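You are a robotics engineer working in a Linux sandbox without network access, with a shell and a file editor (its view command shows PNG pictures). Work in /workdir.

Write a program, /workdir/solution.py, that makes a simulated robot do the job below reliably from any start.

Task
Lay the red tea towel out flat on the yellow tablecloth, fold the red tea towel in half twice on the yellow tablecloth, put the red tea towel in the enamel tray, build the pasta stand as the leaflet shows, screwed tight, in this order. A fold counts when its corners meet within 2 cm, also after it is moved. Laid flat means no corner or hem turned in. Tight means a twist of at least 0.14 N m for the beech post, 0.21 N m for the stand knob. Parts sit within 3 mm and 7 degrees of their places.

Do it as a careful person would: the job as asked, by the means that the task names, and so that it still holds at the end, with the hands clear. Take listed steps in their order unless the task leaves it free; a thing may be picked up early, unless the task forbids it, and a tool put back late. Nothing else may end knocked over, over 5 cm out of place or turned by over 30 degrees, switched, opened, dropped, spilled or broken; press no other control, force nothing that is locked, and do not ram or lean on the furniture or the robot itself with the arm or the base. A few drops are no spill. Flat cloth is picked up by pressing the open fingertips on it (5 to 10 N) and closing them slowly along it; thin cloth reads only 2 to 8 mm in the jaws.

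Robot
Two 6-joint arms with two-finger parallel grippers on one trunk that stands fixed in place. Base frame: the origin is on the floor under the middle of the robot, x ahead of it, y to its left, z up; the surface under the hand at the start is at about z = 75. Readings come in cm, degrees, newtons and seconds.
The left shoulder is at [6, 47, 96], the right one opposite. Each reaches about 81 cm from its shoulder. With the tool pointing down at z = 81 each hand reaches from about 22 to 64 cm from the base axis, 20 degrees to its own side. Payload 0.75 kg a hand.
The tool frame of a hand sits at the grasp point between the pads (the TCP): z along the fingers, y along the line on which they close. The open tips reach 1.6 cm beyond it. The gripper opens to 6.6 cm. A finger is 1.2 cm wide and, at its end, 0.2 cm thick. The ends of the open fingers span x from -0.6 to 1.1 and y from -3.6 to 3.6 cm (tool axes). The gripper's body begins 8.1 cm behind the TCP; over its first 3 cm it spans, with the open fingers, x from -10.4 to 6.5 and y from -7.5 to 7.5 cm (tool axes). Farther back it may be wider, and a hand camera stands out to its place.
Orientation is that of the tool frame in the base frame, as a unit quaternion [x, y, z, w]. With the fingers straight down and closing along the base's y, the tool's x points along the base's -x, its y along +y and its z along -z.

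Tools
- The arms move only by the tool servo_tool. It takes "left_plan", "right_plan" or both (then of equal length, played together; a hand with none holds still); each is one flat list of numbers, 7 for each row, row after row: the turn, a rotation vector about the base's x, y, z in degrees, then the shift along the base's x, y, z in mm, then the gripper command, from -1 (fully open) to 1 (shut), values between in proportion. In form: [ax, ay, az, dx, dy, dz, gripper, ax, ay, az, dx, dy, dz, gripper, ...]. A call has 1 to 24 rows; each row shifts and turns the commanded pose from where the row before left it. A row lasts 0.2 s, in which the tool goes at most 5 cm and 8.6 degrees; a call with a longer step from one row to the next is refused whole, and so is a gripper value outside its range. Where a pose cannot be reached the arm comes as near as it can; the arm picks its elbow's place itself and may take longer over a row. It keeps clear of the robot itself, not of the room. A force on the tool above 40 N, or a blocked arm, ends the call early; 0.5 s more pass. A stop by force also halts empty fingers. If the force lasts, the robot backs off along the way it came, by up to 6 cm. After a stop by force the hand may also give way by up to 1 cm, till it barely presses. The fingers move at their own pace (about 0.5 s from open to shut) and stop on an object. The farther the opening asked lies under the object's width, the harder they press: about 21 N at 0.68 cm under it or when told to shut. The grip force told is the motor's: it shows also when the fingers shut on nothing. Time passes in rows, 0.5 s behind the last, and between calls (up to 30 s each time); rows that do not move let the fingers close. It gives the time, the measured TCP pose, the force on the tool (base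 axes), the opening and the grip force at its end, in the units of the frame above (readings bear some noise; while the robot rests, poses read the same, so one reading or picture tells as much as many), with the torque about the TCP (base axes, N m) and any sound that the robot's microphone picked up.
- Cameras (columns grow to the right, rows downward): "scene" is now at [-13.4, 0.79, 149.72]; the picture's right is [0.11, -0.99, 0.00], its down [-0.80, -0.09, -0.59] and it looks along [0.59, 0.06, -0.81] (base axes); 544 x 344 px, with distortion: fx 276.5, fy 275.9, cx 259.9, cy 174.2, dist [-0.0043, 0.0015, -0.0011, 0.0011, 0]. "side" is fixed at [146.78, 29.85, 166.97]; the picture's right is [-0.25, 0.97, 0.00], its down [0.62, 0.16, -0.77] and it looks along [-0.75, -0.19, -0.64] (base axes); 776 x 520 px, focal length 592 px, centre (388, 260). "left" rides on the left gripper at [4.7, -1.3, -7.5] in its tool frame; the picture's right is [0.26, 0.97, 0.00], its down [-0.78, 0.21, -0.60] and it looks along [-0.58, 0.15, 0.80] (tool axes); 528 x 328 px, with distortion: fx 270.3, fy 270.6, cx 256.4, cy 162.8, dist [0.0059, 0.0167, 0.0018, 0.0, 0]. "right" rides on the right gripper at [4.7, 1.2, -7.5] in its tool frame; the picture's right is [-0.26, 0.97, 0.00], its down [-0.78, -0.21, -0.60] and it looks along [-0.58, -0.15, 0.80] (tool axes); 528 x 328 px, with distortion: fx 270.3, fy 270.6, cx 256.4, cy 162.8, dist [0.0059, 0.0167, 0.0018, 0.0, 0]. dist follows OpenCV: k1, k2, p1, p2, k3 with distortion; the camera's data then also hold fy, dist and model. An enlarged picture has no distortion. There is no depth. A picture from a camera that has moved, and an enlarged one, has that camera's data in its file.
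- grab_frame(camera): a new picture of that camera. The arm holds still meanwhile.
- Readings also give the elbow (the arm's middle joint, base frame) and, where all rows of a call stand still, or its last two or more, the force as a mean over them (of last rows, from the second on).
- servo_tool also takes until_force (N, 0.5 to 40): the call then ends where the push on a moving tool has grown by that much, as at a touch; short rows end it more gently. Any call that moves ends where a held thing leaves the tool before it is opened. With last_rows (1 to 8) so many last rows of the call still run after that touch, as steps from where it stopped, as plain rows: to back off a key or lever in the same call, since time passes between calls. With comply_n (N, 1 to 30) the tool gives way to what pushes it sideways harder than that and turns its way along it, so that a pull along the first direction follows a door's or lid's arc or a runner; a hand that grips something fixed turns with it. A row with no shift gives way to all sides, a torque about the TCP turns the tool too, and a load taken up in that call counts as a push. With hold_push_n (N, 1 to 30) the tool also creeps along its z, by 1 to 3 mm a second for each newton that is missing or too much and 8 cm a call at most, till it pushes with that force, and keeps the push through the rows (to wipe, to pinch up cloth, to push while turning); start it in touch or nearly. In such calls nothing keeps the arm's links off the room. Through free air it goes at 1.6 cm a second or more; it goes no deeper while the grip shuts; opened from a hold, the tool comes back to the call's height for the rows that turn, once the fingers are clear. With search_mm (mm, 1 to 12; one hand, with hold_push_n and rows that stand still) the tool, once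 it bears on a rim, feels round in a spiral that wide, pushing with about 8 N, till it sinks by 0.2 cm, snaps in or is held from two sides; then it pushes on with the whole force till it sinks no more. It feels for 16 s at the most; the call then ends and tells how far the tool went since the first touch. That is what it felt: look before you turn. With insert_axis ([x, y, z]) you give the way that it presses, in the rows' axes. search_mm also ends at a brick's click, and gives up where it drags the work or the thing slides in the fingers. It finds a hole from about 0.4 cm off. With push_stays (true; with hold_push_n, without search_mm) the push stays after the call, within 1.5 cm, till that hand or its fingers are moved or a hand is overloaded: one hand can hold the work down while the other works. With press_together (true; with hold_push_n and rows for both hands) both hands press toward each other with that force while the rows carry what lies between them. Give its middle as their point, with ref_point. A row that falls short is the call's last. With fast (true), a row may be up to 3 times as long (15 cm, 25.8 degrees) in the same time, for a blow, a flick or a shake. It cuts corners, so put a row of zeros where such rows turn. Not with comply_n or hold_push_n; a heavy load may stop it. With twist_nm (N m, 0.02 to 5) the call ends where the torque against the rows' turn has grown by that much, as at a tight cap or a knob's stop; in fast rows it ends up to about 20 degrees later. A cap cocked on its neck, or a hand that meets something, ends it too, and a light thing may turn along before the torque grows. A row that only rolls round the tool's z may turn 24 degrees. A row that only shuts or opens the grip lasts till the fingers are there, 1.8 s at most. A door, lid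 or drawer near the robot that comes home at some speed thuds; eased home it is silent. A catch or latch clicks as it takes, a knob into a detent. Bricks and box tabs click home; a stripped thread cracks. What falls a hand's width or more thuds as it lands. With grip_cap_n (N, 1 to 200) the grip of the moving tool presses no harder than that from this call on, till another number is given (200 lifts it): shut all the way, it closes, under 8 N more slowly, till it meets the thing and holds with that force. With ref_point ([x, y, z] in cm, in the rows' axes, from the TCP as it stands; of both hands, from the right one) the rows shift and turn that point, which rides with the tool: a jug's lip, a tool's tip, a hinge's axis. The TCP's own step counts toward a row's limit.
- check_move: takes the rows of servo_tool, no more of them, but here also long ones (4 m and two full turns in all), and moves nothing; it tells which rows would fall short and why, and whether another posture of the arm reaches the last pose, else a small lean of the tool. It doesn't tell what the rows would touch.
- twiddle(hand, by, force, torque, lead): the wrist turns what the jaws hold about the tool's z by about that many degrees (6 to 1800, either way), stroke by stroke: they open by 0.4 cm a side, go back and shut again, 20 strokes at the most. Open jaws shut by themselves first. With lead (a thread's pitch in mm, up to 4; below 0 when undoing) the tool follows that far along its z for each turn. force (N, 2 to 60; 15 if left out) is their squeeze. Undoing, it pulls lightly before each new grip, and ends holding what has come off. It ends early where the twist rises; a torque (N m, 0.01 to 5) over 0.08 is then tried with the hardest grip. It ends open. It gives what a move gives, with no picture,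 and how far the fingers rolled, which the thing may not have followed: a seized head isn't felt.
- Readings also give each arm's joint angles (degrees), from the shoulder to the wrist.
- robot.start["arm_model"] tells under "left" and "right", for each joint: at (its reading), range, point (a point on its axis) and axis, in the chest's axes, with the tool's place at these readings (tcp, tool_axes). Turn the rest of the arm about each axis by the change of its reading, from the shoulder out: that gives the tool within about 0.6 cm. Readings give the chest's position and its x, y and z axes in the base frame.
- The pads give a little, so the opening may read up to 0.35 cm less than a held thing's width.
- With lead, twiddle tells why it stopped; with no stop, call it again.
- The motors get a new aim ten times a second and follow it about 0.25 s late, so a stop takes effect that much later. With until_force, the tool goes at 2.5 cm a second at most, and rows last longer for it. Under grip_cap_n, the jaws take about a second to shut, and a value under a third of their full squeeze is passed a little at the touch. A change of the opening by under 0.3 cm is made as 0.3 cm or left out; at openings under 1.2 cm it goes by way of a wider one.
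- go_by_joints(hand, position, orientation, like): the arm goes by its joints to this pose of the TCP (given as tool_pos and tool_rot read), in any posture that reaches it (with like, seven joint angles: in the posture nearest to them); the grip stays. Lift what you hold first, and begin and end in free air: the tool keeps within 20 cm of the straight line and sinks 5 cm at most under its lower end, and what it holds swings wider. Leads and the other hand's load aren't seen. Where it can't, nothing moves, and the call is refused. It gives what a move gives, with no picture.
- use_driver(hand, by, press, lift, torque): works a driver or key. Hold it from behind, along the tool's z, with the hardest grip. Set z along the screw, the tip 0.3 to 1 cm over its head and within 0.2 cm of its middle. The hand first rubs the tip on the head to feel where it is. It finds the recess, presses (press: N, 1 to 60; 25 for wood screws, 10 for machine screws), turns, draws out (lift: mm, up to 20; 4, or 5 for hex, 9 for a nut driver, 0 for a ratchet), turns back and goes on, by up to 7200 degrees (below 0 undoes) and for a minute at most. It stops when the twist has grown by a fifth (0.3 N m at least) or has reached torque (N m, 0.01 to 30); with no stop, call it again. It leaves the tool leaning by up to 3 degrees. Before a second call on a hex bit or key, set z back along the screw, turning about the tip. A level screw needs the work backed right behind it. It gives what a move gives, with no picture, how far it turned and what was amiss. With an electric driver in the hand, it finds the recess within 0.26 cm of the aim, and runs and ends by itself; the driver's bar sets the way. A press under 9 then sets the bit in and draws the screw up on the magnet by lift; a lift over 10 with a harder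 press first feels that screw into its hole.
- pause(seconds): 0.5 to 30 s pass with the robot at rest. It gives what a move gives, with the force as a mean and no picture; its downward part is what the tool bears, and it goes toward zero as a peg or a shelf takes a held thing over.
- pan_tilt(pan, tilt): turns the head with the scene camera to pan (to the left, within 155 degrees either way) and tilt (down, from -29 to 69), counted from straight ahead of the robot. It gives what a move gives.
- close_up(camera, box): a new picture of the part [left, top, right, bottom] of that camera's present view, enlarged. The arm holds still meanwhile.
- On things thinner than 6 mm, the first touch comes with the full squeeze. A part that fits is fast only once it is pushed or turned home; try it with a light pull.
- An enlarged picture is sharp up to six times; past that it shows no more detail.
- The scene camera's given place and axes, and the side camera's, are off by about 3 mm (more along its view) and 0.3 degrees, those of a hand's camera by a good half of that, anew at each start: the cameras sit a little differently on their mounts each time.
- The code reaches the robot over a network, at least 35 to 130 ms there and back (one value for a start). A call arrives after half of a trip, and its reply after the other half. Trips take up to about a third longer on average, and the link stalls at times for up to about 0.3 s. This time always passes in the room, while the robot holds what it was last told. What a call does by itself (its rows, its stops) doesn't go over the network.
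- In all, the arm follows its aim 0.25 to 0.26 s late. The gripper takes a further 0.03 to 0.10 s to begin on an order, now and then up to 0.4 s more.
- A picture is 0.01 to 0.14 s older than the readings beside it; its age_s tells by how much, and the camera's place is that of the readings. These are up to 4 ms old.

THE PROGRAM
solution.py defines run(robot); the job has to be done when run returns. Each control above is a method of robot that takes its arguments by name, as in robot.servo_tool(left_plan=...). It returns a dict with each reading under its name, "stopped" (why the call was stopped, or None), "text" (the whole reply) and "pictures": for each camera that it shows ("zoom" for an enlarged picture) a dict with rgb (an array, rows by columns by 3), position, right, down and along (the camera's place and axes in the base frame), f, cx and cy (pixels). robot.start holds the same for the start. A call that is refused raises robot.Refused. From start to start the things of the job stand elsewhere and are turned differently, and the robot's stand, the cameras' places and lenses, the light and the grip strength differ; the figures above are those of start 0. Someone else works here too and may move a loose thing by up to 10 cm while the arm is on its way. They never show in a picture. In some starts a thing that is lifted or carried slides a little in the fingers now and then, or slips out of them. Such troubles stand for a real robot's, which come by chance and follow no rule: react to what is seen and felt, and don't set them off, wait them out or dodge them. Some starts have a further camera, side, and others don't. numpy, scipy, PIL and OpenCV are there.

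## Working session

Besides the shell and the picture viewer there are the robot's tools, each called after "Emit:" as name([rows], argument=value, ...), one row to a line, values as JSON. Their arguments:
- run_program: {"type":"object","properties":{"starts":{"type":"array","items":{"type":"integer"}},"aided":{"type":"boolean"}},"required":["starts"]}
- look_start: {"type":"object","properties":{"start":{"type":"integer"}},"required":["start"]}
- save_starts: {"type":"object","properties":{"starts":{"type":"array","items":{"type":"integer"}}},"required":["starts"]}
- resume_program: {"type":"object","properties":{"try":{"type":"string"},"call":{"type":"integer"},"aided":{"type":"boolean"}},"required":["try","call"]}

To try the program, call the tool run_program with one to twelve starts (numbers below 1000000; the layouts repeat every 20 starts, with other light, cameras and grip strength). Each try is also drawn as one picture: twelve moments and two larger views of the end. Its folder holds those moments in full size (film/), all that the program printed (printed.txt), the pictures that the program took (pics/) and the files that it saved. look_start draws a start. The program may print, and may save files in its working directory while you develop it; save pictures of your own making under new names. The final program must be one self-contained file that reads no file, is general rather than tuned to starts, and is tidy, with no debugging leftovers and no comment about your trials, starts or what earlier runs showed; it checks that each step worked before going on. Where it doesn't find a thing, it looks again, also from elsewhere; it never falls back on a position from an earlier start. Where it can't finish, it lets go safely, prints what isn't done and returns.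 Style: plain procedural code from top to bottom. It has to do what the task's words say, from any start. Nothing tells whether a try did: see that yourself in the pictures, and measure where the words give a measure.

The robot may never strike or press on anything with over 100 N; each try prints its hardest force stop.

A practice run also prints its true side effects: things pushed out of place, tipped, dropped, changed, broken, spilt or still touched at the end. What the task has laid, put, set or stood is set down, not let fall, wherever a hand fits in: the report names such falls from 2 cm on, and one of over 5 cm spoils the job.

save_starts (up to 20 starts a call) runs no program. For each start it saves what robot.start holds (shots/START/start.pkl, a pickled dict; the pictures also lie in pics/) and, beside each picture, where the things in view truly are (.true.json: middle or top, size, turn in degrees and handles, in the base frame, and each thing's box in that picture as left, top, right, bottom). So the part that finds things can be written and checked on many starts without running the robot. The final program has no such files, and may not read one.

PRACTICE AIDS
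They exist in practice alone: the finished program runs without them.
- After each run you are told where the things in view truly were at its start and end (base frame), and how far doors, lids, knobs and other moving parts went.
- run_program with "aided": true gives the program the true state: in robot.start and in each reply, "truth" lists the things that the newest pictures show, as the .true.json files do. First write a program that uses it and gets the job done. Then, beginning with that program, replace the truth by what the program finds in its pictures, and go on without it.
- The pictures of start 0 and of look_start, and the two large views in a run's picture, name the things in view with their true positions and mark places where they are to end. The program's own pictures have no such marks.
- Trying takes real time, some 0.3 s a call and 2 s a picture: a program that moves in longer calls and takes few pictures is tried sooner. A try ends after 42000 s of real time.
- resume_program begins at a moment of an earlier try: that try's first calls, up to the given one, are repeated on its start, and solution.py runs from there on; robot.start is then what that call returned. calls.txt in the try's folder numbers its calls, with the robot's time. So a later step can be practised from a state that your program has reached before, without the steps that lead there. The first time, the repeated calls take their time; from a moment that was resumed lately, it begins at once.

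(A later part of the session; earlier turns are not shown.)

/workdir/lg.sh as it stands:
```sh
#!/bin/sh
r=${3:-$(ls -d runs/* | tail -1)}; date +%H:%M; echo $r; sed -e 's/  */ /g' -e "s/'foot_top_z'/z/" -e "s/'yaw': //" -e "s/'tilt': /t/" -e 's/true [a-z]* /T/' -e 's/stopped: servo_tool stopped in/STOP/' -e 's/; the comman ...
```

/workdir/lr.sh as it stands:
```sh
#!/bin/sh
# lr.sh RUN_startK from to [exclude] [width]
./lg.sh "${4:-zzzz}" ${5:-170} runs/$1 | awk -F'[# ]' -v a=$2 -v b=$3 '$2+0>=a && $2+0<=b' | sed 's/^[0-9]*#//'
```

```bash
cd /workdir && for s in 416 418; do echo == $s; ./lr.sh 169_start$s 55 600 | grep -E "flat\?|AGAIN|hang [0-9]|pinched|STEPPED|sides|checkpoint| seen" | awk '!s[substr($0, index($0,$2), 60)]++' | cut -c1-175; done
```

```text
== 416
60 seen 25.0 20.8 75.1 | 59.9 19.6 75.1 | 58.5 34.2 75.1 | 26.3 33.5 75.1 | open 0.48 top 79.3 seen (24.7 20.7) (61.1 17.8) (58.9 34.0) (27.1 34.8)
60 flat? [1.55 11.65 6.12 13.77] [0.55 0.64 0.5 0.49] 0.47
69 seen 25.9 14.3 75.1 | 60.1 19.6 75.1 | 58.5 34.2 75.1 | 26.3 33.5 75.1 | open 0.57 top 79.3 seen (26.0 14.4) (61.0 18.0) (58.9 33.9) (26.6 35.4)
81 pinched left [31.6 32.9 75.7] t-0.38 o1.01 F[-2.6 1.3 8.] right [30.9 18.3 75.6] t-0.65 o0.27 F[-4.2 -8.8 5.]
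91 hang 26.1 12.9 112.1 | 24.7 13.1 81.0 | 26.5 38.5 81.3 | 24.1 33.8 113.4 | open 0.1 top 114.8 
95 seen 20.9 15.8 68.7 | 53.1 11.8 75.1 | 54.2 39.2 75.2 | 21.8 36.2 73.9 | open 0.87 top 78.0 seen (21.8 15.1) (52.8 11.2) (53.9 39.5) (21.6 35.8)
104 seen 25.6 14.3 75.1 | 63.2 11.7 75.1 | 63.8 39.1 75.2 | 33.1 38.4 75.1 | open 0.95 top 77.5 seen (25.4 14.3) (62.9 11.3) (63.4 39.2) (29.9 36.7)
104 flat? [0.34 0.02 4.42 5.18] [0.48 0.48 0.17 0.33] 0.89
104 AGAIN the towel does not lie flat
105 flat? [0.32 -0.04 4.42 5.17] [0.48 0.49 0.2 0.32] 0.89
116 pinched left [34.2 31.8 75.7] t-0.26 o0.85 F[-1.6 1.3 8.1] right [30.2 15.8 75.4] t-0.09 o0.31 F[-0.3 3.6 5.6]
126 AGAIN the towel slipped from a hand
131 seen 27.7 20.6 78.8 | 28.8 22.6 75.1 | 28.0 24.4 75.1 | 38.0 26.9 75.6 | open 0.18 top 81.8 seen (26.3 21.3) (37.8 20.4) (32.6 34.6) (24.6 31.3)
131 flat? [26.52 12.88 29.33 17.79] [0.52 12.85 3.37 0.97] 0.15
142 seen 54.1 22.4 78.2 | 52.4 28.1 78.9 | 49.6 35.9 75.1 | 50.2 32.6 75.1 | open 0.24 top 80.4 seen (57.0 19.2) (67.6 29.0) (53.6 41.0) (54.3 20.8)
145 seen 53.6 21.9 77.3 | 51.8 27.9 78.1 | 49.3 35.9 75.1 | 50.2 32.8 75.1 | open 0.25 top 80.5 seen (55.6 19.3) (71.8 33.1) (53.6 42.2) (49.8 30.6)
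157 seen 63.9 32.4 79.2 | 46.0 20.6 75.1 | 30.5 20.9 75.6 | 41.0 33.0 76.9 | open 0.34 top 81.2 seen (36.8 18.2) (66.8 31.6) (56.0 37.2) (38.2 30.4)
160 seen 66.3 36.4 76.8 | 45.9 20.6 75.1 | 30.5 20.9 75.8 | 40.9 33.0 76.8 | open 0.37 top 81.1 seen (30.8 21.0) (44.2 20.0) (68.8 37.8) (42.4 33.6)
171 seen 32.8 13.3 76.2 | 47.1 15.6 76.5 | 63.9 32.5 79.8 | 29.6 36.5 75.1 | open 0.59 top 79.8 seen (31.9 12.4) (46.6 14.2) (66.4 35.4) (30.9 36.6)
176 seen 27.9 14.2 75.1 | 40.4 16.4 77.2 | 58.8 32.5 80.3 | 24.1 34.5 75.1 | open 0.55 top 80.3 seen (28.7 11.6) (38.2 12.2) (61.6 35.6) (24.4 34.4)
183 pinched left [58.1 32.6 78.1] t1.33 o0.2 F[-8.7 2.3 0.7] right [33.1 14.1 75.3] t-0.61 o0.34 F[1.7 6.8 7.]
191 seen 42.3 13.3 81.0 | 28.6 30.8 75.4 | 46.2 47.1 79.7 | 23.5 21.8 75.1 | open 0.46 top 84.3 seen (23.1 21.8) (50.8 15.6) (49.8 49.8) (39.3 42.3)
197 pinched left [26.6 22.2 75.6] t-0.22 o0.23 F[-2.2 1.9 4.3] right [43.9 13.3 81.2] t-18.99 o0.32 F[-3.1 -4.1 1.6]
208 hang 24.7 15.8 112.1 | 27.5 7.3 83.8 | 26.3 31.8 77.3 | 25.7 38.4 111.8 | open 0.11 top 115.6 
212 seen 20.9 15.3 70.2 | 53.2 11.4 75.1 | 58.1 33.0 75.1 | 22.0 38.1 75.1 | open 0.87 top 78.3 seen (21.9 13.5) (53.0 11.5) (58.1 33.4) (21.1 40.7)
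220 seen 25.4 16.2 76.3 | 60.9 11.4 75.1 | 67.2 32.1 75.1 | 30.9 40.9 75.1 | open 0.92 top 78.0 seen (24.3 15.1) (60.6 11.6) (67.3 32.9) (31.3 41.9)
228 seen 24.5 15.2 76.3 | 60.8 11.6 75.1 | 66.3 32.1 75.1 | 29.9 41.0 75.1 | open 0.92 top 77.9 seen (23.2 13.8) (61.2 11.8) (66.3 32.6) (30.0 41.4)
236 seen 25.8 16.2 76.3 | 61.6 11.6 75.1 | 67.8 32.8 75.1 | 31.5 42.0 75.1 | open 0.94 top 77.9 seen (24.6 15.1) (61.6 11.7) (67.9 33.3) (31.6 42.3)
244 seen 25.7 17.4 76.3 | 61.6 11.6 75.1 | 67.2 33.4 75.1 | 30.9 43.6 75.1 | open 0.96 top 77.6 seen (24.6 16.6) (61.4 11.5) (67.3 34.2) (30.8 44.1)
244 flat? [0.86 4.52 0.11 -0.14] [1.21 0.34 0.98 0.72] 0.89
245 flat? [0.93 4.57 0.08 -0.11] [1.14 0.34 0.94 0.72] 0.89
254 seen 26.3 16.1 76.3 | 61.6 11.6 75.1 | 67.1 33.5 75.1 | 30.3 42.5 75.1 | open 0.95 top 77.6 seen (25.2 15.2) (61.5 11.5) (67.1 34.1) (30.2 42.9)
264 pinched left [35. 39.5 75.8] t-0.86 o0.27 F[-2.2 0.6 7.6] right [30. 17.1 75.5] t-0.27 o0.25 F[-1.5 -3. 4.6]
278 hang 25.2 15.4 111.8 | 28.8 13.6 79.8 | 25.9 38.4 77.9 | 24.3 42.0 112.2 | open 0.07 top 113.6 
282 seen 20.7 15.8 72.4 | 55.5 12.4 75.1 | 56.9 39.8 75.1 | 20.7 42.0 72.4 | open 0.97 top 75.9 seen (22.0 14.5) (55.6 12.4) (56.6 40.4) (21.8 41.2)
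291 seen 26.1 15.7 76.1 | 62.6 12.2 75.1 | 63.6 39.9 75.1 | 25.9 41.8 75.1 | open 1.0 top 76.1 seen (25.2 14.3) (62.5 12.4) (63.2 40.5) (25.9 41.6)
299 seen 25.1 13.8 76.1 | 61.6 11.7 75.1 | 62.3 39.0 75.1 | 24.4 40.5 75.1 | open 1.0 top 76.1 seen (23.8 12.2) (61.6 11.4) (62.1 39.7) (24.4 40.4)
299 flat? [0.21 -0.27 0.34 -0.27] [1.6 0.54 0.68 0.47] 0.96
300 flat? [0.2 -0.25 0.31 -0.29] [1.62 0.52 0.68 0.5] 0.96
309 seen 24.9 15.8 76.1 | 61.3 11.4 75.1 | 62.3 39.0 75.1 | 26.4 42.5 75.1 | open 1.0 top 76.6 seen (23.6 14.5) (61.2 11.3) (62.0 39.7) (26.4 42.6)
317 seen 27.6 15.8 76.1 | 63.9 11.2 75.1 | 66.1 38.5 75.1 | 28.6 42.0 75.1 | open 1.0 top 76.1 seen (26.5 14.8) (64.0 10.9) (66.0 39.2) (28.6 42.1)
325 pinched left [33.3 39.6 75.8] t-0.05 o0.25 F[-4.3 0.6 6.5] right [31.4 16.4 75.5] t-0.58 o0.25 F[-4.6 -9.3 4.]
338 hang 25.8 15.6 112.1 | 28.5 12.8 79.7 | 25.9 38.5 78.0 | 25.1 42.1 112.0 | open 0.07 top 113.7 
342 seen 20.8 16.1 72.1 | 55.7 12.4 75.1 | 56.8 39.8 75.1 | 20.8 42.1 72.2 | open 0.97 top 75.9 seen (22.0 14.7) (55.6 12.4) (56.6 40.4) (21.9 41.7)
351 seen 20.8 16.1 72.1 | 55.7 12.3 75.1 | 56.8 39.8 75.1 | 20.7 42.1 72.2 | open 0.97 top 75.8 seen (22.0 14.8) (55.6 12.4) (56.4 40.5) (21.9 41.6)
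351 flat? [4.28 -0.15 3.42 1.21] [0.04 0.45 0.7 0.09] 0.88
352 flat? [4.28 -0.09 3.42 1.18] [0.05 0.38 0.81 0.08] 0.88
361 seen 24.0 15.9 76.2 | 60.3 11.9 75.1 | 61.4 39.6 75.1 | 23.6 42.0 75.1 | open 1.0 top 76.2 seen (23.0 14.9) (60.3 12.0) (61.3 40.3) (23.6 42.0)
370 seen 25.9 15.8 76.2 | 62.2 11.8 75.1 | 63.4 39.5 75.1 | 25.6 42.0 75.1 | open 1.0 top 76.2 seen (25.0 14.6) (62.1 12.0) (63.2 40.2) (25.6 42.1)
379 pinched left [30.5 40. 75.7] t-0.47 o1.48 F[-0.9 0. 8.2] right [29.4 16. 75.4] t0.07 o0.36 F[1.5 9.4 5.8]
396 seen 26.2 20.8 78.8 | 40.1 22.6 75.3 | 23.3 19.9 76.9 | 24.2 29.1 75.1 | open 0.19 top 81.0 seen (24.7 20.0) (32.0 16.8) (39.7 21.9) (30.6 34.2)
396 flat? [30. 18.74 22.64 12.57] [0.56 9. 0.49 2.08] 0.17
407 seen 59.8 24.6 77.6 | 48.3 18.9 75.1 | 40.4 26.2 75.1 | 53.6 39.4 75.1 | open 0.39 top 80.7 seen (43.8 13.0) (66.7 28.5) (55.4 41.5) (40.2 25.8)
410 seen 60.8 24.1 78.4 | 48.3 18.9 75.1 | 40.4 26.2 75.1 | 57.7 45.5 76.1 | open 0.43 top 80.6 seen (43.4 12.8) (70.1 31.6) (58.0 45.6) (40.2 25.8)
424 seen 39.2 25.9 75.1 | 57.8 28.9 77.5 | 57.6 21.1 76.0 | 31.7 15.2 76.9 | open 0.42 top 78.4 seen (32.1 15.3) (58.2 21.8) (64.8 34.0) (35.3 31.9)
429 seen 29.4 26.8 76.7 | 53.2 22.4 75.1 | 49.5 20.1 76.2 | 29.2 13.6 75.1 | open 0.31 top 79.9 seen (29.0 14.0) (48.0 21.2) (58.6 32.6) (27.2 23.0)
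432 seen 29.3 26.9 76.4 | 53.2 22.4 75.1 | 49.6 20.1 76.1 | 29.2 13.6 75.1 | open 0.32 top 80.0 seen (29.0 14.0) (49.7 20.5) (59.6 32.8) (28.7 24.4)
443 seen 53.4 19.8 78.0 | 22.3 21.6 75.1 | 40.6 22.1 75.1 | 64.2 30.9 77.0 | open 0.44 top 78.3 seen (24.6 26.2) (37.4 16.4) (54.8 18.8) (65.0 34.2)
448 seen 52.4 19.4 75.1 | 27.7 11.2 76.2 | 45.7 16.9 75.1 | 68.4 23.6 77.2 | open 0.43 top 77.7 seen (28.6 13.8) (43.6 6.2) (70.0 22.8) (49.0 23.8)
453 seen 50.4 20.6 75.1 | 26.4 12.9 75.1 | 44.7 19.2 75.1 | 67.0 26.4 77.2 | open 0.43 top 77.7 seen (26.4 13.2) (43.4 8.0) (68.2 28.6) (27.5 17.5)
461 pinched left [66.3 27.7 77.9] t-14.65 o0.2 F[-8. 2.2 2.] right [31.2 14.7 75.4] t0.18 o0.25 F[-0.6 2.4 7.8]
469 seen 24.4 37.2 76.3 | 43.4 12.9 81.1 | 24.4 23.1 76.4 | 44.7 50.0 78.0 | open 0.53 top 82.5 seen (26.2 21.6) (48.8 15.4) (46.0 52.4) (22.5 36.1)
475 pinched left [28.6 23.5 75.6] t0.59 o0.27 F[-2.3 0.7 4.9] right [43.4 13.5 80.9] t-18.69 o0.25 F[-4. -6.2 1.5]
483 hang 25.5 15.6 79.2 | 26.3 14.4 112.3 | 26.0 32.9 114.4 | 30.3 36.4 81.7 | open 0.11 top 114.4 
487 seen 55.5 18.1 75.4 | 30.7 15.2 76.7 | 26.3 37.8 75.4 | 51.0 44.4 75.1 | open 0.79 top 78.4 seen (26.5 13.3) (56.4 17.5) (50.2 44.7) (21.9 37.0)
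492 checkpoint limit
== 418
82 seen 30.0 21.6 75.1 | 64.9 26.1 75.1 | 61.4 40.0 75.1 | 30.2 34.9 75.1 | open 0.52 top 78.7 seen (30.2 21.7) (67.3 24.9) (62.2 40.1) (30.5 38.6)
82 flat? [0.78 11.93 6.27 11.09] [0.5 0.17 0.36 0.63] 0.51
91 seen 26.2 15.4 75.1 | 62.4 25.1 75.1 | 62.9 38.1 75.1 | 27.9 35.5 75.1 | open 0.68 top 78.1 seen (26.5 15.5) (65.1 22.9) (63.1 39.6) (28.8 39.3)
98 pinched left [32.8 34.9 75.1] t0.09 o0.17 F[-4.2 1. 6.7] right [31.5 18.4 75.6] t-0.65 o0.28 F[1.7 6.6 7.2]
108 hang 26.1 13.8 111.2 | 26.8 17.6 79.7 | 29.1 39.5 80.4 | 20.6 35.1 113.2 | open 0.1 top 115.3 
112 seen 23.6 15.4 75.3 | 55.0 16.6 75.1 | 52.9 44.1 75.1 | 21.5 41.1 68.4 | open 0.91 top 75.7 seen (22.3 15.3) (55.2 16.7) (52.9 44.6) (22.2 41.3)
120 seen 28.2 16.8 75.1 | 64.2 15.8 75.1 | 63.0 43.8 75.1 | 25.2 41.9 75.1 | open 1.0 top 75.5 seen (27.4 14.8) (64.2 15.9) (62.9 44.2) (25.4 42.3)
128 seen 27.8 16.1 75.1 | 64.0 15.8 75.1 | 62.7 43.5 75.1 | 25.1 41.9 75.1 | open 1.0 top 75.4 seen (26.6 14.0) (64.1 16.0) (62.8 43.8) (25.4 42.2)
128 flat? [0.43 0.17 0.56 -0.3] [1.59 0.11 0.19 0.45] 0.97
128 AGAIN the towel does not lie flat
129 flat? [0.39 0.07 0.59 -0.3] [1.59 0.15 0.19 0.47] 0.96
143 STEPPED right 1.32
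146 STEPPED right 1.2
149 STEPPED right 0.2
149 pinched left [30.2 40.4 75.1] t0.12 o0.25 F[-1. -0.2 2.7] right [32.3 21.3 75.7] t-0.94 o0.2 F[-4.6 -8. 5.3]
161 hang 25.5 13.7 113.5 | 25.4 8.1 80.9 | 26.2 35.5 78.6 | 25.4 39.5 112.5 | open 0.08 top 114.3 
163 AGAIN the towel slipped from a hand
168 seen 25.3 20.6 76.3 | 37.5 19.2 75.1 | 54.4 36.9 76.7 | 31.7 24.4 75.1 | open 0.37 top 79.2 seen (24.4 19.2) (43.4 18.4) (56.2 37.6) (36.6 33.2)
168 flat? [18.98 4.92 17.91 9.43] [5.57 9. 9. 9.] 0.34
179 seen 61.1 29.4 76.8 | 38.6 24.6 76.3 | 38.6 18.1 75.1 | 47.5 27.9 75.3 | open 0.34 top 81.1 seen (45.4 14.2) (67.6 31.0) (47.1 37.2) (42.5 29.6)
182 seen 61.5 28.2 75.9 | 38.2 25.2 76.2 | 38.6 18.1 75.1 | 47.6 27.9 75.3 | open 0.35 top 80.9 seen (45.6 14.2) (66.8 29.0) (52.4 38.8) (40.9 29.0)
193 seen 33.8 14.8 76.8 | 58.6 36.5 75.1 | 61.0 32.9 77.9 | 29.7 23.8 75.1 | open 0.5 top 79.5 seen (39.9 7.8) (69.4 30.5) (57.8 39.0) (30.0 24.3)
198 seen 29.2 16.4 76.3 | 51.9 34.5 75.1 | 54.6 32.5 78.7 | 23.7 21.4 75.1 | open 0.45 top 80.6 seen (22.6 21.7) (33.8 11.0) (63.5 30.9) (50.8 37.8)
203 seen 33.3 14.8 75.3 | 56.9 22.2 75.1 | 57.2 26.8 79.0 | 25.7 17.6 75.1 | open 0.39 top 81.1 seen (36.0 8.6) (66.6 24.3) (57.8 30.4) (26.2 17.8)
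206 seen 33.3 14.8 75.3 | 56.8 22.2 75.1 | 60.0 29.4 77.7 | 25.7 17.6 75.1 | open 0.41 top 81.1 seen (26.2 17.8) (35.8 8.8) (66.0 24.5) (58.0 30.8)
214 AGAIN a hand did not get hold of the towel
216 seen 33.8 14.8 75.3 | 56.4 22.1 75.1 | 59.4 29.1 77.7 | 26.8 18.6 75.1 | open 0.4 top 80.7 seen (36.2 8.8) (65.1 24.1) (57.6 30.6) (26.8 17.6)
216 flat? [5.32 18.07 4.56 15.13] [1.08 0.68 9. 0.82] 0.36
226 seen 29.8 17.1 76.4 | 52.4 21.1 75.1 | 55.7 25.8 77.9 | 20.0 23.2 73.0 | open 0.42 top 79.1 seen (28.7 9.5) (59.5 20.3) (54.8 28.6) (21.9 23.7)
234 seen 31.5 15.9 75.8 | 56.7 20.9 75.1 | 61.1 25.6 77.1 | 24.7 24.1 75.1 | open 0.43 top 78.3 seen (30.9 9.8) (64.5 19.8) (59.6 28.2) (24.4 24.5)
243 seen 25.5 19.6 76.8 | 52.9 20.9 75.1 | 56.9 24.6 77.0 | 20.9 29.2 74.0 | open 0.43 top 77.9 seen (26.5 12.8) (58.6 18.6) (54.6 28.2) (22.6 29.3)
251 seen 28.9 19.4 76.7 | 56.8 20.4 75.1 | 61.1 24.1 77.0 | 25.0 29.6 75.1 | open 0.45 top 78.2 seen (27.9 12.6) (63.2 17.9) (58.8 27.6) (24.3 30.4)
258 AGAIN the towel is not where both hands reach it
260 seen 26.8 21.4 76.8 | 55.4 20.4 75.1 | 59.8 23.9 76.9 | 23.9 31.9 75.1 | open 0.45 top 77.8 seen (26.7 13.7) (61.4 17.4) (57.6 27.6) (23.7 32.4)
260 flat? [3.09 17.13 3.78 9.06] [0.53 0.16 9. 0.89] 0.41
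269 seen 29.0 21.4 76.4 | 58.1 20.1 75.1 | 62.6 23.4 77.0 | 26.8 31.6 75.1 | open 0.44 top 78.4 seen (27.8 13.8) (63.8 17.2) (60.4 27.2) (26.6 32.4)
277 pinched left [31.3 30.7 75.1] t0.21 o0.38 F[-3. 0.8 4.2] right [31.7 18.6 75.7] t0.11 o0.55 F[0.6 7.1 7.5]
285 hang 26.5 18.2 111.9 | 23.1 14.8 78.3 | 28.0 27.4 81.8 | 25.4 27.8 113.2 | open 0.12 top 114.7 
289 seen 20.3 18.6 74.8 | 53.3 22.6 75.1 | 54.3 29.9 76.3 | 19.4 29.9 72.7 | open 0.63 top 77.3 seen (22.2 14.3) (56.7 14.3) (55.1 31.1) (22.3 30.3)
298 seen 27.3 19.6 76.5 | 58.6 22.9 75.1 | 62.5 29.1 76.3 | 25.5 32.5 75.8 | open 0.65 top 77.3 seen (24.2 15.4) (62.9 14.1) (63.7 30.3) (25.5 33.4)
306 seen 26.2 18.4 76.6 | 58.5 22.9 75.1 | 60.5 29.6 76.3 | 23.6 30.4 75.8 | open 0.66 top 77.3 seen (25.4 13.6) (62.0 14.2) (61.5 30.7) (23.3 31.5)
314 seen 26.1 18.6 76.7 | 58.5 22.9 75.1 | 60.5 29.6 76.3 | 23.2 30.9 75.6 | open 0.66 top 77.2 seen (25.4 13.6) (62.0 14.1) (61.6 30.7) (23.0 31.7)
314 flat? [1.4 11.38 -0.59 9.77] [2.55 0.07 0.39 1.04] 0.61
315 flat? [1.38 11.41 -0.57 9.75] [2.42 0.03 0.41 1.04] 0.61
325 seen 26.3 18.8 76.7 | 58.8 22.8 75.1 | 61.2 29.4 76.3 | 23.8 30.9 75.6 | open 0.66 top 77.3 seen (25.6 13.6) (62.4 14.2) (62.4 30.8) (23.9 31.6)
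333 seen 29.0 19.6 76.7 | 61.4 22.4 75.1 | 64.5 28.9 76.3 | 27.2 31.9 75.6 | open 0.66 top 77.3 seen (28.2 14.6) (65.1 13.6) (65.9 30.1) (27.1 32.8)
343 pinched left [31.8 29.3 75.1] t0.19 o0.23 F[-3. 0.7 4.8] right [33. 16.7 75.6] t0.09 o0.7 F[-2.6 -3.9 6.4]
352 hang 25.8 16.4 113.5 | 24.9 21.6 80.5 | 25.8 27.6 80.3 | 24.5 30.2 113.7 | open 0.07 top 115.0 
356 seen 20.1 19.2 71.8 | 53.9 23.4 75.1 | 54.4 30.8 76.2 | 20.2 32.8 70.8 | open 0.61 top 76.9 seen (22.3 14.2) (56.1 15.0) (55.1 32.1) (22.4 32.4)
364 seen 25.8 20.6 76.6 | 61.9 22.9 75.1 | 62.6 30.2 76.3 | 25.7 33.4 76.0 | open 0.66 top 77.3 seen (26.4 15.2) (63.8 14.3) (63.3 31.6) (25.9 34.1)
372 seen 26.3 20.6 76.5 | 62.3 23.1 75.1 | 64.0 30.9 76.2 | 26.9 34.6 76.0 | open 0.69 top 76.8 seen (26.8 15.6) (64.3 14.4) (65.2 32.0) (27.0 35.4)
372 flat? [0.52 10.34 -0.34 8.19] [2.64 0.06 0.49 0.84] 0.64
373 flat? [0.55 10.29 -0.42 8.17] [2.74 0.03 0.55 0.89] 0.64
384 pinched left [31.8 33.3 75.1] t0.21 o1.3 F[-2.4 1.4 7.1] right [31.2 17.8 75.7] t0.27 o0.42 F[-4.4 -5. 6.5]
394 hang 23.6 16.9 112.7 | 23.3 16.4 80.0 | 27.7 29.8 80.5 | 25.3 33.6 112.4 | open 0.08 top 114.3 
398 seen 20.2 17.4 70.7 | 53.4 22.9 75.1 | 53.6 32.5 76.2 | 20.7 32.4 69.1 | open 0.64 top 76.7 seen (22.2 12.9) (55.3 14.6) (54.6 33.8) (22.1 32.2)
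406 seen 24.6 19.1 76.4 | 62.0 22.1 75.1 | 62.6 31.8 76.2 | 25.1 33.9 75.8 | open 0.73 top 76.7 seen (26.2 14.0) (63.2 13.5) (63.8 32.9) (25.5 34.2)
406 flat? [1.02 8.54 -0.28 7.77] [2.81 0.37 0.52 0.23] 0.67
407 flat? [0.99 8.72 -0.29 7.82] [2.77 0.26 0.52 0.21] 0.67
418 seen 49.6 14.2 76.7 | 25.8 14.9 75.1 | 38.9 27.1 75.1 | 63.4 32.6 80.3 | open 0.51 top 80.3 seen (25.1 14.4) (51.4 14.6) (66.6 37.2) (32.4 27.2)
438 checkpoint failed
```

```bash
cd /workdir && ./lr.sh 169_start415 171 200 | cut -c1-200 | head -24; echo; ./lr.sh 169_start417 195 300 | grep -vE "exact\?|vacated| bear " | cut -c1-210 | head -60
```

```text
171 bear left [38.7 35.4 74.9] t-0.11 o0.25 F[7.3 -0.8 9.6] right [37. 13.4 75.5] t-0.13 o0.23 F[4.3 2.3 8.7]
171 shut left [38.7 35.4 74.9] t-0.11 o0.25 F[7.3 -0.8 9.6] right [37. 13.4 75.5] t-0.13 o0.23 F[4.3 2.3 8.7]
171 pinched left [38.7 35.4 74.9] t-0.11 o0.25 F[7.3 -0.8 9.6] right [37. 13.4 75.5] t-0.13 o0.23 F[4.3 2.3 8.7]
171 pinched 21.4 15.6 59.9 | 36.6 12.8 75.2 | 39.7 39.0 75.2 | 21.3 42.5 57.8 | open 0.52 top 77.0 
171 lean 37.68
172 exact? left [53. 36. 87.6] t0.59 o0.23 F[-7.4 1. -0.5] right [52.3 13.9 86.6] t-30.88 o0.23 F[-7.8 -8.3 1.5]
173 exact? left [53.3 36.1 88.] t-0.08 o0.23 F[4.7 -1.5 -1.5] right [53.3 13.8 87.7] t-31.08 o0.23 F[-1.3 -0.9 -2.2]
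174 checkpoint drawn1
175 seen 28.6 15.4 75.5 | 47.5 13.2 86.4 | 48.2 39.8 87.6 | 25.8 42.2 75.1 | open 0.62 top 89.4 seen (27.8 14.6) (59.0 14.9) (61.0 47.6) (26.9 42.0)
175 drawn left [47.6 36. 87.4] t-0.29 o0.23 F[6.3 -0.6 -0.8] right [47.7 13.8 86.8] t-24.94 o0.23 F[4.9 8.1 -2.7]
175 drawn 28.6 15.4 75.5 | 47.5 13.2 86.4 | 48.2 39.8 87.6 | 25.8 42.2 75.1 | open 0.62 top 89.4 
175 near [27.91 14.47 26.21 41.19] span 22.04
175 AGAIN the right arm does not reach [46.0, 15.0, 87.0]
179 seen 30.2 16.6 75.5 | 34.4 22.6 75.3 | 32.2 48.9 75.2 | 23.6 42.4 75.1 | open 0.41 top 78.0 seen (27.4 19.0) (37.6 15.3) (42.1 43.7) (25.2 38.5)
179 sides [10.87 28.75 17.71 19.59]
179 ERR now W10.8 01:7.4(-4.2,-6.1,0.2) 32:10.8(-8.6,-6.5,-0.1)
179 AGAIN the towel does not lie evenly
180 seen 30.2 16.6 75.5 | 34.4 22.6 75.3 | 32.2 48.9 75.2 | 23.6 42.4 75.1 | open 0.41 top 78.0 seen (27.4 19.0) (37.6 15.3) (42.1 43.7) (31.3 48.0)
180 sides [10.87 28.75 11.61 29.29]
180 ERR now W10.8 01:7.4(-4.2,-6.1,0.2) 32:10.8(-8.6,-6.5,-0.1)
181 rim 0.18
181 tray (array([54.72, 61.6 , 75.]), np.float64(87.6))
183 vacated 0.0
190 rim 0.19

195 pat left [32.7 23.4 75.4] t-0.08 o0.0 F[3.9 -3.2 -2.6] right [26.3 -11.7 93.3] t-1.50 o0.0 F[3.4 5.7 -0.5]
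197 pat left [31.8 23.1 76.4] t0.21 o0.0 F[1.9 -1.2 1.7] right [26.3 -11.8 93.3] t-1.50 o0.0 F[3.3 5.4 -0.3]
198 ERR PATTED W1.2 01:0.8(0.5,0.6,-0.3) 32:1.2(0.4,1.1,-0.1)
200 layers 1 short -0.0 over -0.7
200 OVERLAP 1 short -0.0 over -0.7 in [-0.3 -0.] side [1.6 0.9] z [0.1 0.4] W0.8
202 seen 31.0 25.4 75.1 | 30.5 24.8 75.4 | 54.4 38.5 75.7 | 54.8 39.6 75.6 | open 0.53 top 76.5 seen (39.1 9.0) (62.4 22.0) (54.4 38.7) (29.9 24.2)
204 layers 1 short 0.2 over -0.8
204 OVERLAP 1 short 0.2 over -0.8 in [-0.5 0.3] side [-1.1 -0.2] z [0.6 0.7] W1.2
207 pat left [53.6 36.1 75.1] t-0.04 o0.0 F[-6.5 1. 2.9] right [26.3 -11.8 93.3] t-1.50 o0.0 F[3.4 5.7 -0.3]
209 pat left [54.2 37. 75.1] t-0.08 o0.0 F[-5.7 0.9 2.4] right [26.3 -11.8 93.3] t-1.50 o0.0 F[3.3 5.5 -0.4]
210 ERR PATTED W1.0 01:0.8(0.5,0.6,-0.3) 32:1.0(0.3,1.0,-0.1)
212 layers 1 short 0.2 over -0.5
212 OVERLAP 1 short 0.2 over -0.5 in [-0.4 0.4] side [-1. -0.2] z [0.6 0.7] W1.1
212 checkpoint even1
214 seen 31.0 25.4 75.1 | 30.5 24.9 75.4 | 54.5 38.5 75.7 | 54.8 39.6 75.6 | open 0.53 top 76.5 seen (39.1 9.0) (62.4 22.0) (54.4 38.6) (29.9 24.3)
214 sides [26.69 18.4 28.35 17.82]
214 ERR now W1.1 01:0.8(0.5,0.6,-0.3) 32:1.1(0.3,1.1,-0.1)
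215 seen 31.0 25.4 75.1 | 30.5 24.9 75.4 | 54.5 38.5 75.7 | 54.8 39.6 75.6 | open 0.53 top 76.5 seen (39.1 9.0) (62.3 22.1) (54.4 38.6) (30.0 24.3)
215 out 25.54 [40.19 7.2 75.] 0.57 83.22
215 slide -31.54 1.02 48.24 17.11 36.72 10.32
220 stroked left [38.1 10.1 75.] t-0.07 o0.0 F[7.8 -3.2 7.6] right [26.3 -11.8 93.3] t-1.49 o0.0 F[3. 5.9 0.5]
221 stroked left [36.5 9.8 75.1] t-0.27 o0.0 F[5.9 -4.8 -0.7] right [26.3 -11.8 93.3] t-1.49 o0.0 F[4.2 4.9 0.1]
224 seen 26.6 26.9 75.1 | 25.9 26.6 75.4 | 53.2 25.4 75.7 | 54.0 26.1 75.6 | open 0.52 top 76.4 seen (24.3 8.0) (51.6 6.6) (53.4 25.1) (25.4 25.9)
224 out -5.64 [41.5 7.2 75.] 0.74 60.54
224 slide -0.36 0.88 35.73 16.5 25.39 16.93
229 stroked left [26.6 16. 75.] t0.20 o0.0 F[6.7 -3.8 7.6] right [26.3 -11.8 93.3] t-1.50 o0.0 F[2.6 4.9 -0.2]
230 stroked left [25.4 16.4 75.] t-0.43 o0.0 F[5. -5.2 0.8] right [26.3 -11.8 93.3] t-1.50 o0.0 F[3.8 6.1 -0.2]
233 seen 22.2 26.9 69.5 | 20.2 26.6 68.8 | 43.0 24.6 75.7 | 43.9 25.2 75.6 | open 0.44 top 76.0 seen (21.3 8.1) (40.9 6.2) (43.4 24.1) (21.6 25.8)
233 out -7.82 [41.5 7.2 75.] 0.75 53.08
233 planned [41.19 7.46 43.04 20.77]
236 edge off right 0.0 96
237 edge off left -0.08 101
240 pressed left [41.2 21.2 74.9] t1.51 o5.81 F[-6.8 4.4 8.9] right [39.8 7.8 75.3] t1.17 o5.81 F[-5. -7.1 8.5]
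242 shut left [39.1 21.4 75.] t0.55 o1.11 F[7.7 -4.4 9.1] right [38.2 8.4 75.4] t0.48 o0.63 F[7.9 6.6 8.2]
247 STEPPED left 0.96
249 pinched left [39.1 19.8 75.9] t-0.83 o0.93 F[2.4 -1.3 -3.7] right [37.5 8.3 75.4] t0.94 o0.52 F[5.4 7. -1.1]
249 pinched 22.2 25.8 69.2 | 20.3 25.4 68.7 | 40.4 22.4 79.0 | 42.8 23.6 75.7 | open 0.38 top 79.0 
249 lean 33.59
252 checkpoint drawn2
253 seen 26.2 26.1 75.1 | 26.3 26.2 75.5 | 43.1 24.2 87.2 | 50.5 15.8 75.1 | open 0.38 top 87.2 seen (22.8 6.5) (52.6 12.5) (50.7 25.2) (25.6 25.5)
253 drawn left [42. 21.7 84.2] t-0.15 o0.93 F[7.5 -3.5 -1.6] right [42.1 9. 84.7] t-13.92 o0.33 F[-4.9 -7.3 0.8]
253 drawn 26.2 26.1 75.1 | 26.3 26.2 75.5 | 43.1 24.2 87.2 | 50.5 15.8 75.1 | open 0.38 top 87.2 
253 ERR drawn W0.5 01:0.5(-0.1,-0.2,-0.4)
253 near [23.15 6.97 25.7 25.5] span 12.65
256 SWING [7.66 7.66] edge [-0.04 -0.05] excess [0.29 1.2] along [6.57 6.31] 0.0
258 SWING [7.66 8.29] edge [0.01 0.] excess [0.68 0.72] along [6.26 5.87] 0.0
260 SWING [8.34 8.73] edge [-0.01 -0.] excess [0.27 0.61] along [5.82 5.27] 0.0
262 SWING [8.34 9.15] edge [-0.03 -0.02] excess [0.4 0.61] along [5.68 4.85] 0.0
263 low left [30.2 21.3 76.6] t8.88 o0.93 F[1.3 -0.6 3.8] right [27.9 8.9 76.7] t8.49 o0.33 F[2.4 4. 5.8]
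263 low 26.2 26.1 75.1 | 26.3 26.2 75.5 | 32.0 23.9 79.6 | 35.5 24.6 76.3 | open 0.26 top 79.6 
267 seen 26.2 26.1 75.1 | 26.3 26.2 75.4 | 25.1 25.9 75.5 | 35.7 24.4 76.2 | open 0.27 top 77.9 seen (23.0 7.7) (29.3 9.3) (38.4 21.8) (24.9 25.8)
267 ERR released W10.7 01:0.4(-0.1,-0.2,-0.3) 03:9.7(-9.5,1.7,-1.1) 02:1.2(1.1,0.2,-0.4)
267 checkpoint released
271 ERR pressed W10.1 01:0.4(-0.1,-0.2,-0.3) 03:9.2(-9.0,1.7,-0.7) 02:1.1(1.0,0.2,-0.4)
272 slid left [24.2 21.4 75.3] t16.43 o0.0 F[7.4 -3.6 6.2] right [24.1 10.8 75.6] t17.41 o0.0 F[3.7 4.7 8.9]
272 slid 21.0 22.1 69.8 | 17.8 22.6 71.9 | 17.3 21.4 71.5 | 24.9 24.6 75.8 | open 0.26 top 77.8 
273 slid left [37.7 21.6 75.3] t0.85 o0.0 F[-6.4 1.2 7.6] right [36.9 10.1 75.6] t1.37 o0.0 F[-7.1 -5.9 7.2]
273 slid 29.3 22.6 75.1 | 29.4 22.8 75.3 | 28.6 21.9 75.2 | 38.3 24.9 75.8 | open 0.25 top 77.8 
274 checkpoint fold2
276 seen 29.5 22.6 75.1 | 29.5 22.6 75.3 | 28.7 21.9 75.2 | 38.6 24.4 76.1 | open 0.26 top 78.1 seen (34.1 5.2) (46.4 7.9) (42.6 27.3) (28.0 22.0)
```

```bash
cd /workdir && ls src | head -40; grep -n "def carry" -A32 src/*.py | grep -v "^src/_e" | cut -d- -f3- | head -50; grep -n "def leaning" -A22 src/*.py | grep -v "^src/_e" | cut -d- -f3-;  grep -n "def posture" -A40 src/*.py | grep -v "^src/_e" | cut -d- -f3-; python3 tmp/w2.py 160 161 162 163 164 165 167 168 2>/dev/null | paste - - - | grep step | sed 's/| F1.*clamp/ clamp/' | cut -c1-150
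```

```text
_e.py
cloth.py
core.py
dev.py
e1.py
e10.py
e11.py
e12.py
e13.py
e14.py
e15.py
e16.py
e17.py
e18.py
e19.py
e2.py
e20.py
e21.py
e22.py
e23.py
e24.py
e25.py
e26.py
e27.py
e28.py
e29.py
e3.py
e30.py
e31.py
e32.py
e33.py
e34.py
e35.py
e36.py
e37.py
e38.py
e39.py
e4.py
e40.py
e41.py
src/core.py:292:def carry(paths, step=2.5, least=0.08, within=0.7, **options):
    """Takes what the hands hold along their paths, and tells whether they still hold it."""
    ways = lines(paths, step, within)
    for _ in range(4):
        stopped = follow(ways, **options)["stopped"]
        if not stopped or min(S["opening"][hand] for hand in ways) < least:
            break
        done = int(np.argmin(sum(np.linalg.norm(np.array(way) - S["q"][hand], axis=1) for hand, way in ways.items())))
        ways = {hand: way[min(done + 1, len(way) - 1):] for hand, way in ways.items()}
    return min(S["opening"][hand] for hand in ways) >= least


def straight(hand, poses, step=3.0):
    return lines({hand: poses}, step)[hand]


def move(hand, p, R=None, step=3.0, opening=None, **options):
    R = pose(hand)[1] if R is None else R
    return follow({hand: straight(hand, [(np.array(p, float), R)], step)}, None if opening is None else {hand: opening}, **options)


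def shift(hand, by, **options):
    return move(hand, pose(hand)[0] + by, **options)


def drawn_in(hand, p, R, spare=1.0):
    """The point p, drawn level toward the shoulder as far as it takes to reach it."""
    arm = p - 20 * R[:, 2] - shoulder(hand)
    room = np.sqrt((REACH - spare) ** 2 - arm[2] ** 2)
    return p - at_height(arm, 0) * max(0, 1 - room / apart(arm, ORIGIN))


def outward(hand, p):
src/core.py:328:def leaning(hand, point, R, toward, spare=2.0, grip_point=ORIGIN):
    """The tool pose with grip_point (tool axes) at point, leaning from R toward a heading as far as the reach asks."""
    for lean in range(0, 80, 2):
        axes = rot(lean * heading(toward - 90)) @ R
        if norm(point - axes @ (grip_point + 20 * UP) - shoulder(hand)) < REACH - spare:
            break
    return point - axes @ grip_point, axes


def column(hand, q, height, step):
    """Joint angles that take the tool straight up from where it is at q to height."""
    p, R, _ = actual(hand, q)
    way = [q]
    for z in np.linspace(p[2], height, int(max(height - p[2], 0) / step + 0.9) + 1)[1:]:
        way.append(inverse(hand, drawn_in(hand, at_height(p, z), R), R, way[-1])[0])
    return way


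def route(hand, p, R, height, step):
    """Joint angles that take the tool up to height, across by the joints, and down to the pose."""
    goal = posture(hand, np.array(p, float), R)
    if goal is None:
        raise Failed(f"the {hand} arm does not reach {np.round(p).tolist()}")
src/core.py:152:def posture(hand, p, R):
    """Joint angles with the elbow up and the wrist bent down for a tool pose, or None."""
    m = S["model"][hand]
    way = bearing(p - 20 * R[:, 2] - shoulder(hand))
    base = m["at"][0] + wrap(way - bearing(m["point"][4] - m["point"][1])) * np.sign(m["axis"][0][2])
    seeds = [vec(base, 25, 70, 0, 70, roll) for roll in range(-150, 151, 30)]
    q, reached = inverse(hand, p, R, min(seeds, key=lambda s: norm(rotvec(forward(hand, s)[1] @ R.T))))
    return q if reached and q[2] > 24 and q[4] > 12 and abs(q[3]) < 110 else None


def setup(robot):
    start = robot.start
    S.clear()
    S.update(robot=robot, model={}, errors={}, mount={}, lens={}, q={}, slack={}, grip={}, opening={}, force={}, sights={}, held={},
             built=[], filled=[], strays=set(), misled={}, failures=0)
    origin, axes = vec(*start["chest position"]), np.array(start["chest axes"], float).T
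    for hand in HANDS:
        m = start["arm_model"][hand]
        S["model"][hand] = dict(
            at=vec(*m["at"])[JOINTS], range=np.array(m["range"])[JOINTS],
            point=np.array(m["point"])[JOINTS] @ axes.T + origin, axis=unit(np.array(m["axis"])[JOINTS] @ axes.T),
            tcp=axes @ m["tcp"] + origin, axes=Rotation.from_matrix(axes @ np.array(m["tool_axes"]).T).as_matrix())
        S["errors"][hand], S["slack"][hand], S["sights"][hand] = np.zeros(14), np.zeros(6), []
        S["grip"][hand] = start[hand + "_opening"]
    note(start)
    S["aim"] = {hand: forward(hand, S["q"][hand])[1] for hand in HANDS}


def note(reply):
    """Keeps the readings of a reply; the joint angles are sharpened by the finer tool readings."""
    for hand in HANDS:
        if hand + "_tool_pos" in reply:
            q = vec(*reply[hand + "_joint angles"])[JOINTS]
            p, R, J = forward(hand, q)
            e = np.r_[reply[hand + "_tool_pos"] - p, rotvec(Rotation.from_quat(reply[hand + "_tool_rot"]).as_matrix() @ R.T)]
            weight = vec(5, 5, 5, 1, 1, 1)
            J = J * weight[:, None]
            S["q"][hand] = q + np.linalg.solve(J.T @ J + np.eye(6), J.T @ (e * weight))
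            S["opening"][hand] = reply[hand + "_opening"]
            S["force"][hand] = vec(*reply.get(hand + "_mean force", reply[hand + "_contact_force"]))
            S["reply"] = reply
```

```bash
cd /workdir && ./lr.sh 169_start429 55 500 | grep -E "flat\?|AGAIN|ERR|OVERLAP|STEPPED|sides|near|packet|pinched [0-9]|planned| low " | awk '!s[substr($0, index($0,$2), 60)]++' | cut -c1-175
```

```text
60 flat? [0.34 11.46 5.86 13.83] [0.54 0.97 0.75 0.56] 0.47
89 STEPPED right 1.29
92 STEPPED right 1.32
95 STEPPED right 0.25
121 flat? [0.39 8.24 3.7 3.54] [0.58 0.22 0.16 0.06] 0.73
121 AGAIN the towel does not lie flat
122 flat? [0.38 8.28 3.66 3.49] [0.58 0.28 0.13 0.06] 0.73
152 STEPPED right 1.25
155 STEPPED right 0.34
178 flat? [0.78 1.19 0.55 0.48] [0.51 2.49 0.04 0.38] 0.95
179 flat? [0.61 1.17 0.62 0.49] [0.49 2.45 0.06 0.38] 0.95
194 STEPPED right 0.7
217 flat? [1.32 -0.09 0.86 0.75] [0.21 0.38 0.08 0.23] 0.96
218 sides [36.73 28.16 37.15 27.37]
237 planned [41.13 13.79 42.7 36.46]
247 pinched 22.7 14.1 58.1 | 38.1 12.7 75.1 | 39.6 39.4 75.3 | 21.9 41.5 57.8 | open 0.53 top 77.1 
252 near [25.51 14.07 26.01 41.59] span 22.33
264 low left [30. 37.1 76.7] t-18.52 o0.24 F[0.5 -0.7 1.9] right [32. 15.5 76.5] t-19.77 o0.22 F[1.6 4.2 1.6]
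264 low 25.2 14.2 75.1 | 32.4 14.2 76.3 | 31.2 39.2 77.2 | 26.3 42.0 75.1 | open 0.49 top 78.8 
267 ERR released W9.4 01:9.4(-9.4,0.0,-0.3) 32:3.7(-2.7,1.4,-2.1)
276 ERR released W9.8 01:9.8(-9.8,0.0,-0.3) 32:3.5(-2.4,1.4,-2.2)
281 ERR pressed W9.8 01:9.8(-9.8,0.0,-0.3) 32:3.5(-2.4,1.4,-2.2)
295 sides [19.02 27.58 18.04 28.48]
295 ERR now W1.4 01:1.1(0.0,1.1,-0.2) 32:1.4(0.7,0.9,-0.8)
308 OVERLAP 1 short -0.1 over 0.1 in [0.3 0.4] side [0.8 -0.3] z [0.1 0.3] W1.1
314 ERR PATTED W1.3 01:1.1(0.9,0.6,-0.2) 32:1.3(1.0,-0.2,-0.8)
320 OVERLAP 1 short 0.1 over 0.1 in [1.2 0.4] side [-0.1 0.7] z [0.1 0.9] W1.3
326 ERR PATTED W1.3 01:1.0(0.9,0.4,-0.2) 32:1.3(1.1,-0.2,-0.7)
328 OVERLAP 1 short 0.0 over -0.1 in [1. 0.2] side [0. 0.8] z [0.1 0.9] W1.4
330 sides [27.64 18.27 29.05 19.04]
330 ERR now W1.4 01:1.0(0.9,0.4,-0.2) 32:1.4(1.1,-0.2,-0.8)
349 planned [41.18 13.56 42.17 26.7]
360 pinched 22.2 29.4 67.9 | 20.0 29.4 66.9 | 38.0 30.2 79.1 | 38.8 29.6 75.7 | open 0.35 top 79.1 
365 ERR drawn W3.6 01:0.7(0.0,-0.7,-0.2) 32:3.6(1.5,-0.3,-3.3)
365 near [25.05 13.37 26.81 31.79] span 12.88
377 low left [30.2 29.5 76.6] t8.88 o0.27 F[3.3 -1.6 4.5] right [31.4 16.4 76.6] t8.82 o0.29 F[-5. -7.9 4.1]
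377 low 25.3 30.1 75.1 | 24.7 30.2 75.6 | 29.2 32.4 80.0 | 30.1 32.2 76.4 | open 0.26 top 80.0 
381 ERR released W3.2 01:0.7(0.6,-0.3,-0.2) 03:3.1(-1.6,-1.9,-1.9) 02:2.8(0.9,-2.7,-0.1)
386 ERR pressed W3.2 01:0.7(0.6,-0.3,-0.2) 03:3.1(-1.6,-1.9,-1.8) 02:2.8(0.9,-2.7,-0.1)
391 packet [14.91 20.57]
391 ERR now W3.5 01:0.7(0.4,-0.6,-0.2) 03:3.5(-2.2,-2.0,-1.8) 02:2.9(0.3,-2.9,-0.1)
394 OVERLAP 2 short 1.7 over 0.8 in [0.4 -0. 0.1 2.6] side [2.7 2.1 -0.2 0.7] z [0.1 0.3 0.2 1.9] W3.5
403 ERR JOGGED W3.0 01:0.9(0.5,-0.7,-0.2) 03:2.8(-1.4,-1.7,-1.7) 02:3.0(0.4,-3.0,-0.1)
410 ERR PATTED W3.0 01:0.9(0.5,-0.7,-0.2) 03:2.6(-1.3,-1.7,-1.5) 02:3.0(0.4,-3.0,-0.1)
413 OVERLAP 2 short 1.2 over 0.4 in [0.5 -0. 0.1 1.8] side [2.8 2.1 -0.2 1.1] z [0.1 0.3 0.2 1.6] W3.0
422 ERR JOGGED W3.1 01:0.9(0.5,-0.7,-0.2) 03:2.6(-1.2,-1.8,-1.5) 02:3.1(0.4,-3.1,-0.1)
428 ERR PATTED W3.1 01:0.9(0.5,-0.7,-0.2) 03:2.6(-1.2,-1.9,-1.4) 02:3.1(0.4,-3.1,-0.1)
431 OVERLAP 2 short 1.1 over 0.2 in [0.5 -0. 0.1 1.7] side [3. 2.3 -0.1 1.1] z [0.1 0.3 0.2 1.5] W3.1
458 ERR CLAMPED W2.9 01:1.3(0.0,-1.0,-0.8) 03:2.6(-1.8,-1.6,-1.1) 02:2.9(-2.0,-2.1,-0.2)
459 ERR HANGS W2.4 32:1.0(-0.4,-0.9,-0.1) 12:2.4(-2.1,-1.0,-0.4) 13:1.7(-1.7,-0.1,-0.3)
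462 ERR CARRIED W2.4 32:0.9(0.1,-0.9,-0.1) 12:2.4(-1.5,-1.8,-0.4) 13:1.9(-1.6,-0.9,-0.3)
463 ERR CARRIED W2.4 32:0.9(0.1,-0.9,0.0) 12:2.4(-1.5,-1.8,-0.4) 13:1.9(-1.6,-0.9,-0.4)
464 ERR CARRIED W9.1 01:9.1(7.5,2.6,-4.4) 03:7.8(5.9,1.7,-4.8) 02:7.6(5.9,0.8,-4.8)
467 ERR IN W8.9 01:8.9(8.7,0.8,-1.6) 03:7.6(7.5,0.0,-1.0) 02:8.8(8.6,-1.2,-1.5)
480 ERR END W8.9 01:8.9(0.0,-8.8,-1.5) 03:7.5(-0.7,-7.4,-1.1) 02:8.8(-2.0,-8.5,-1.2)
```

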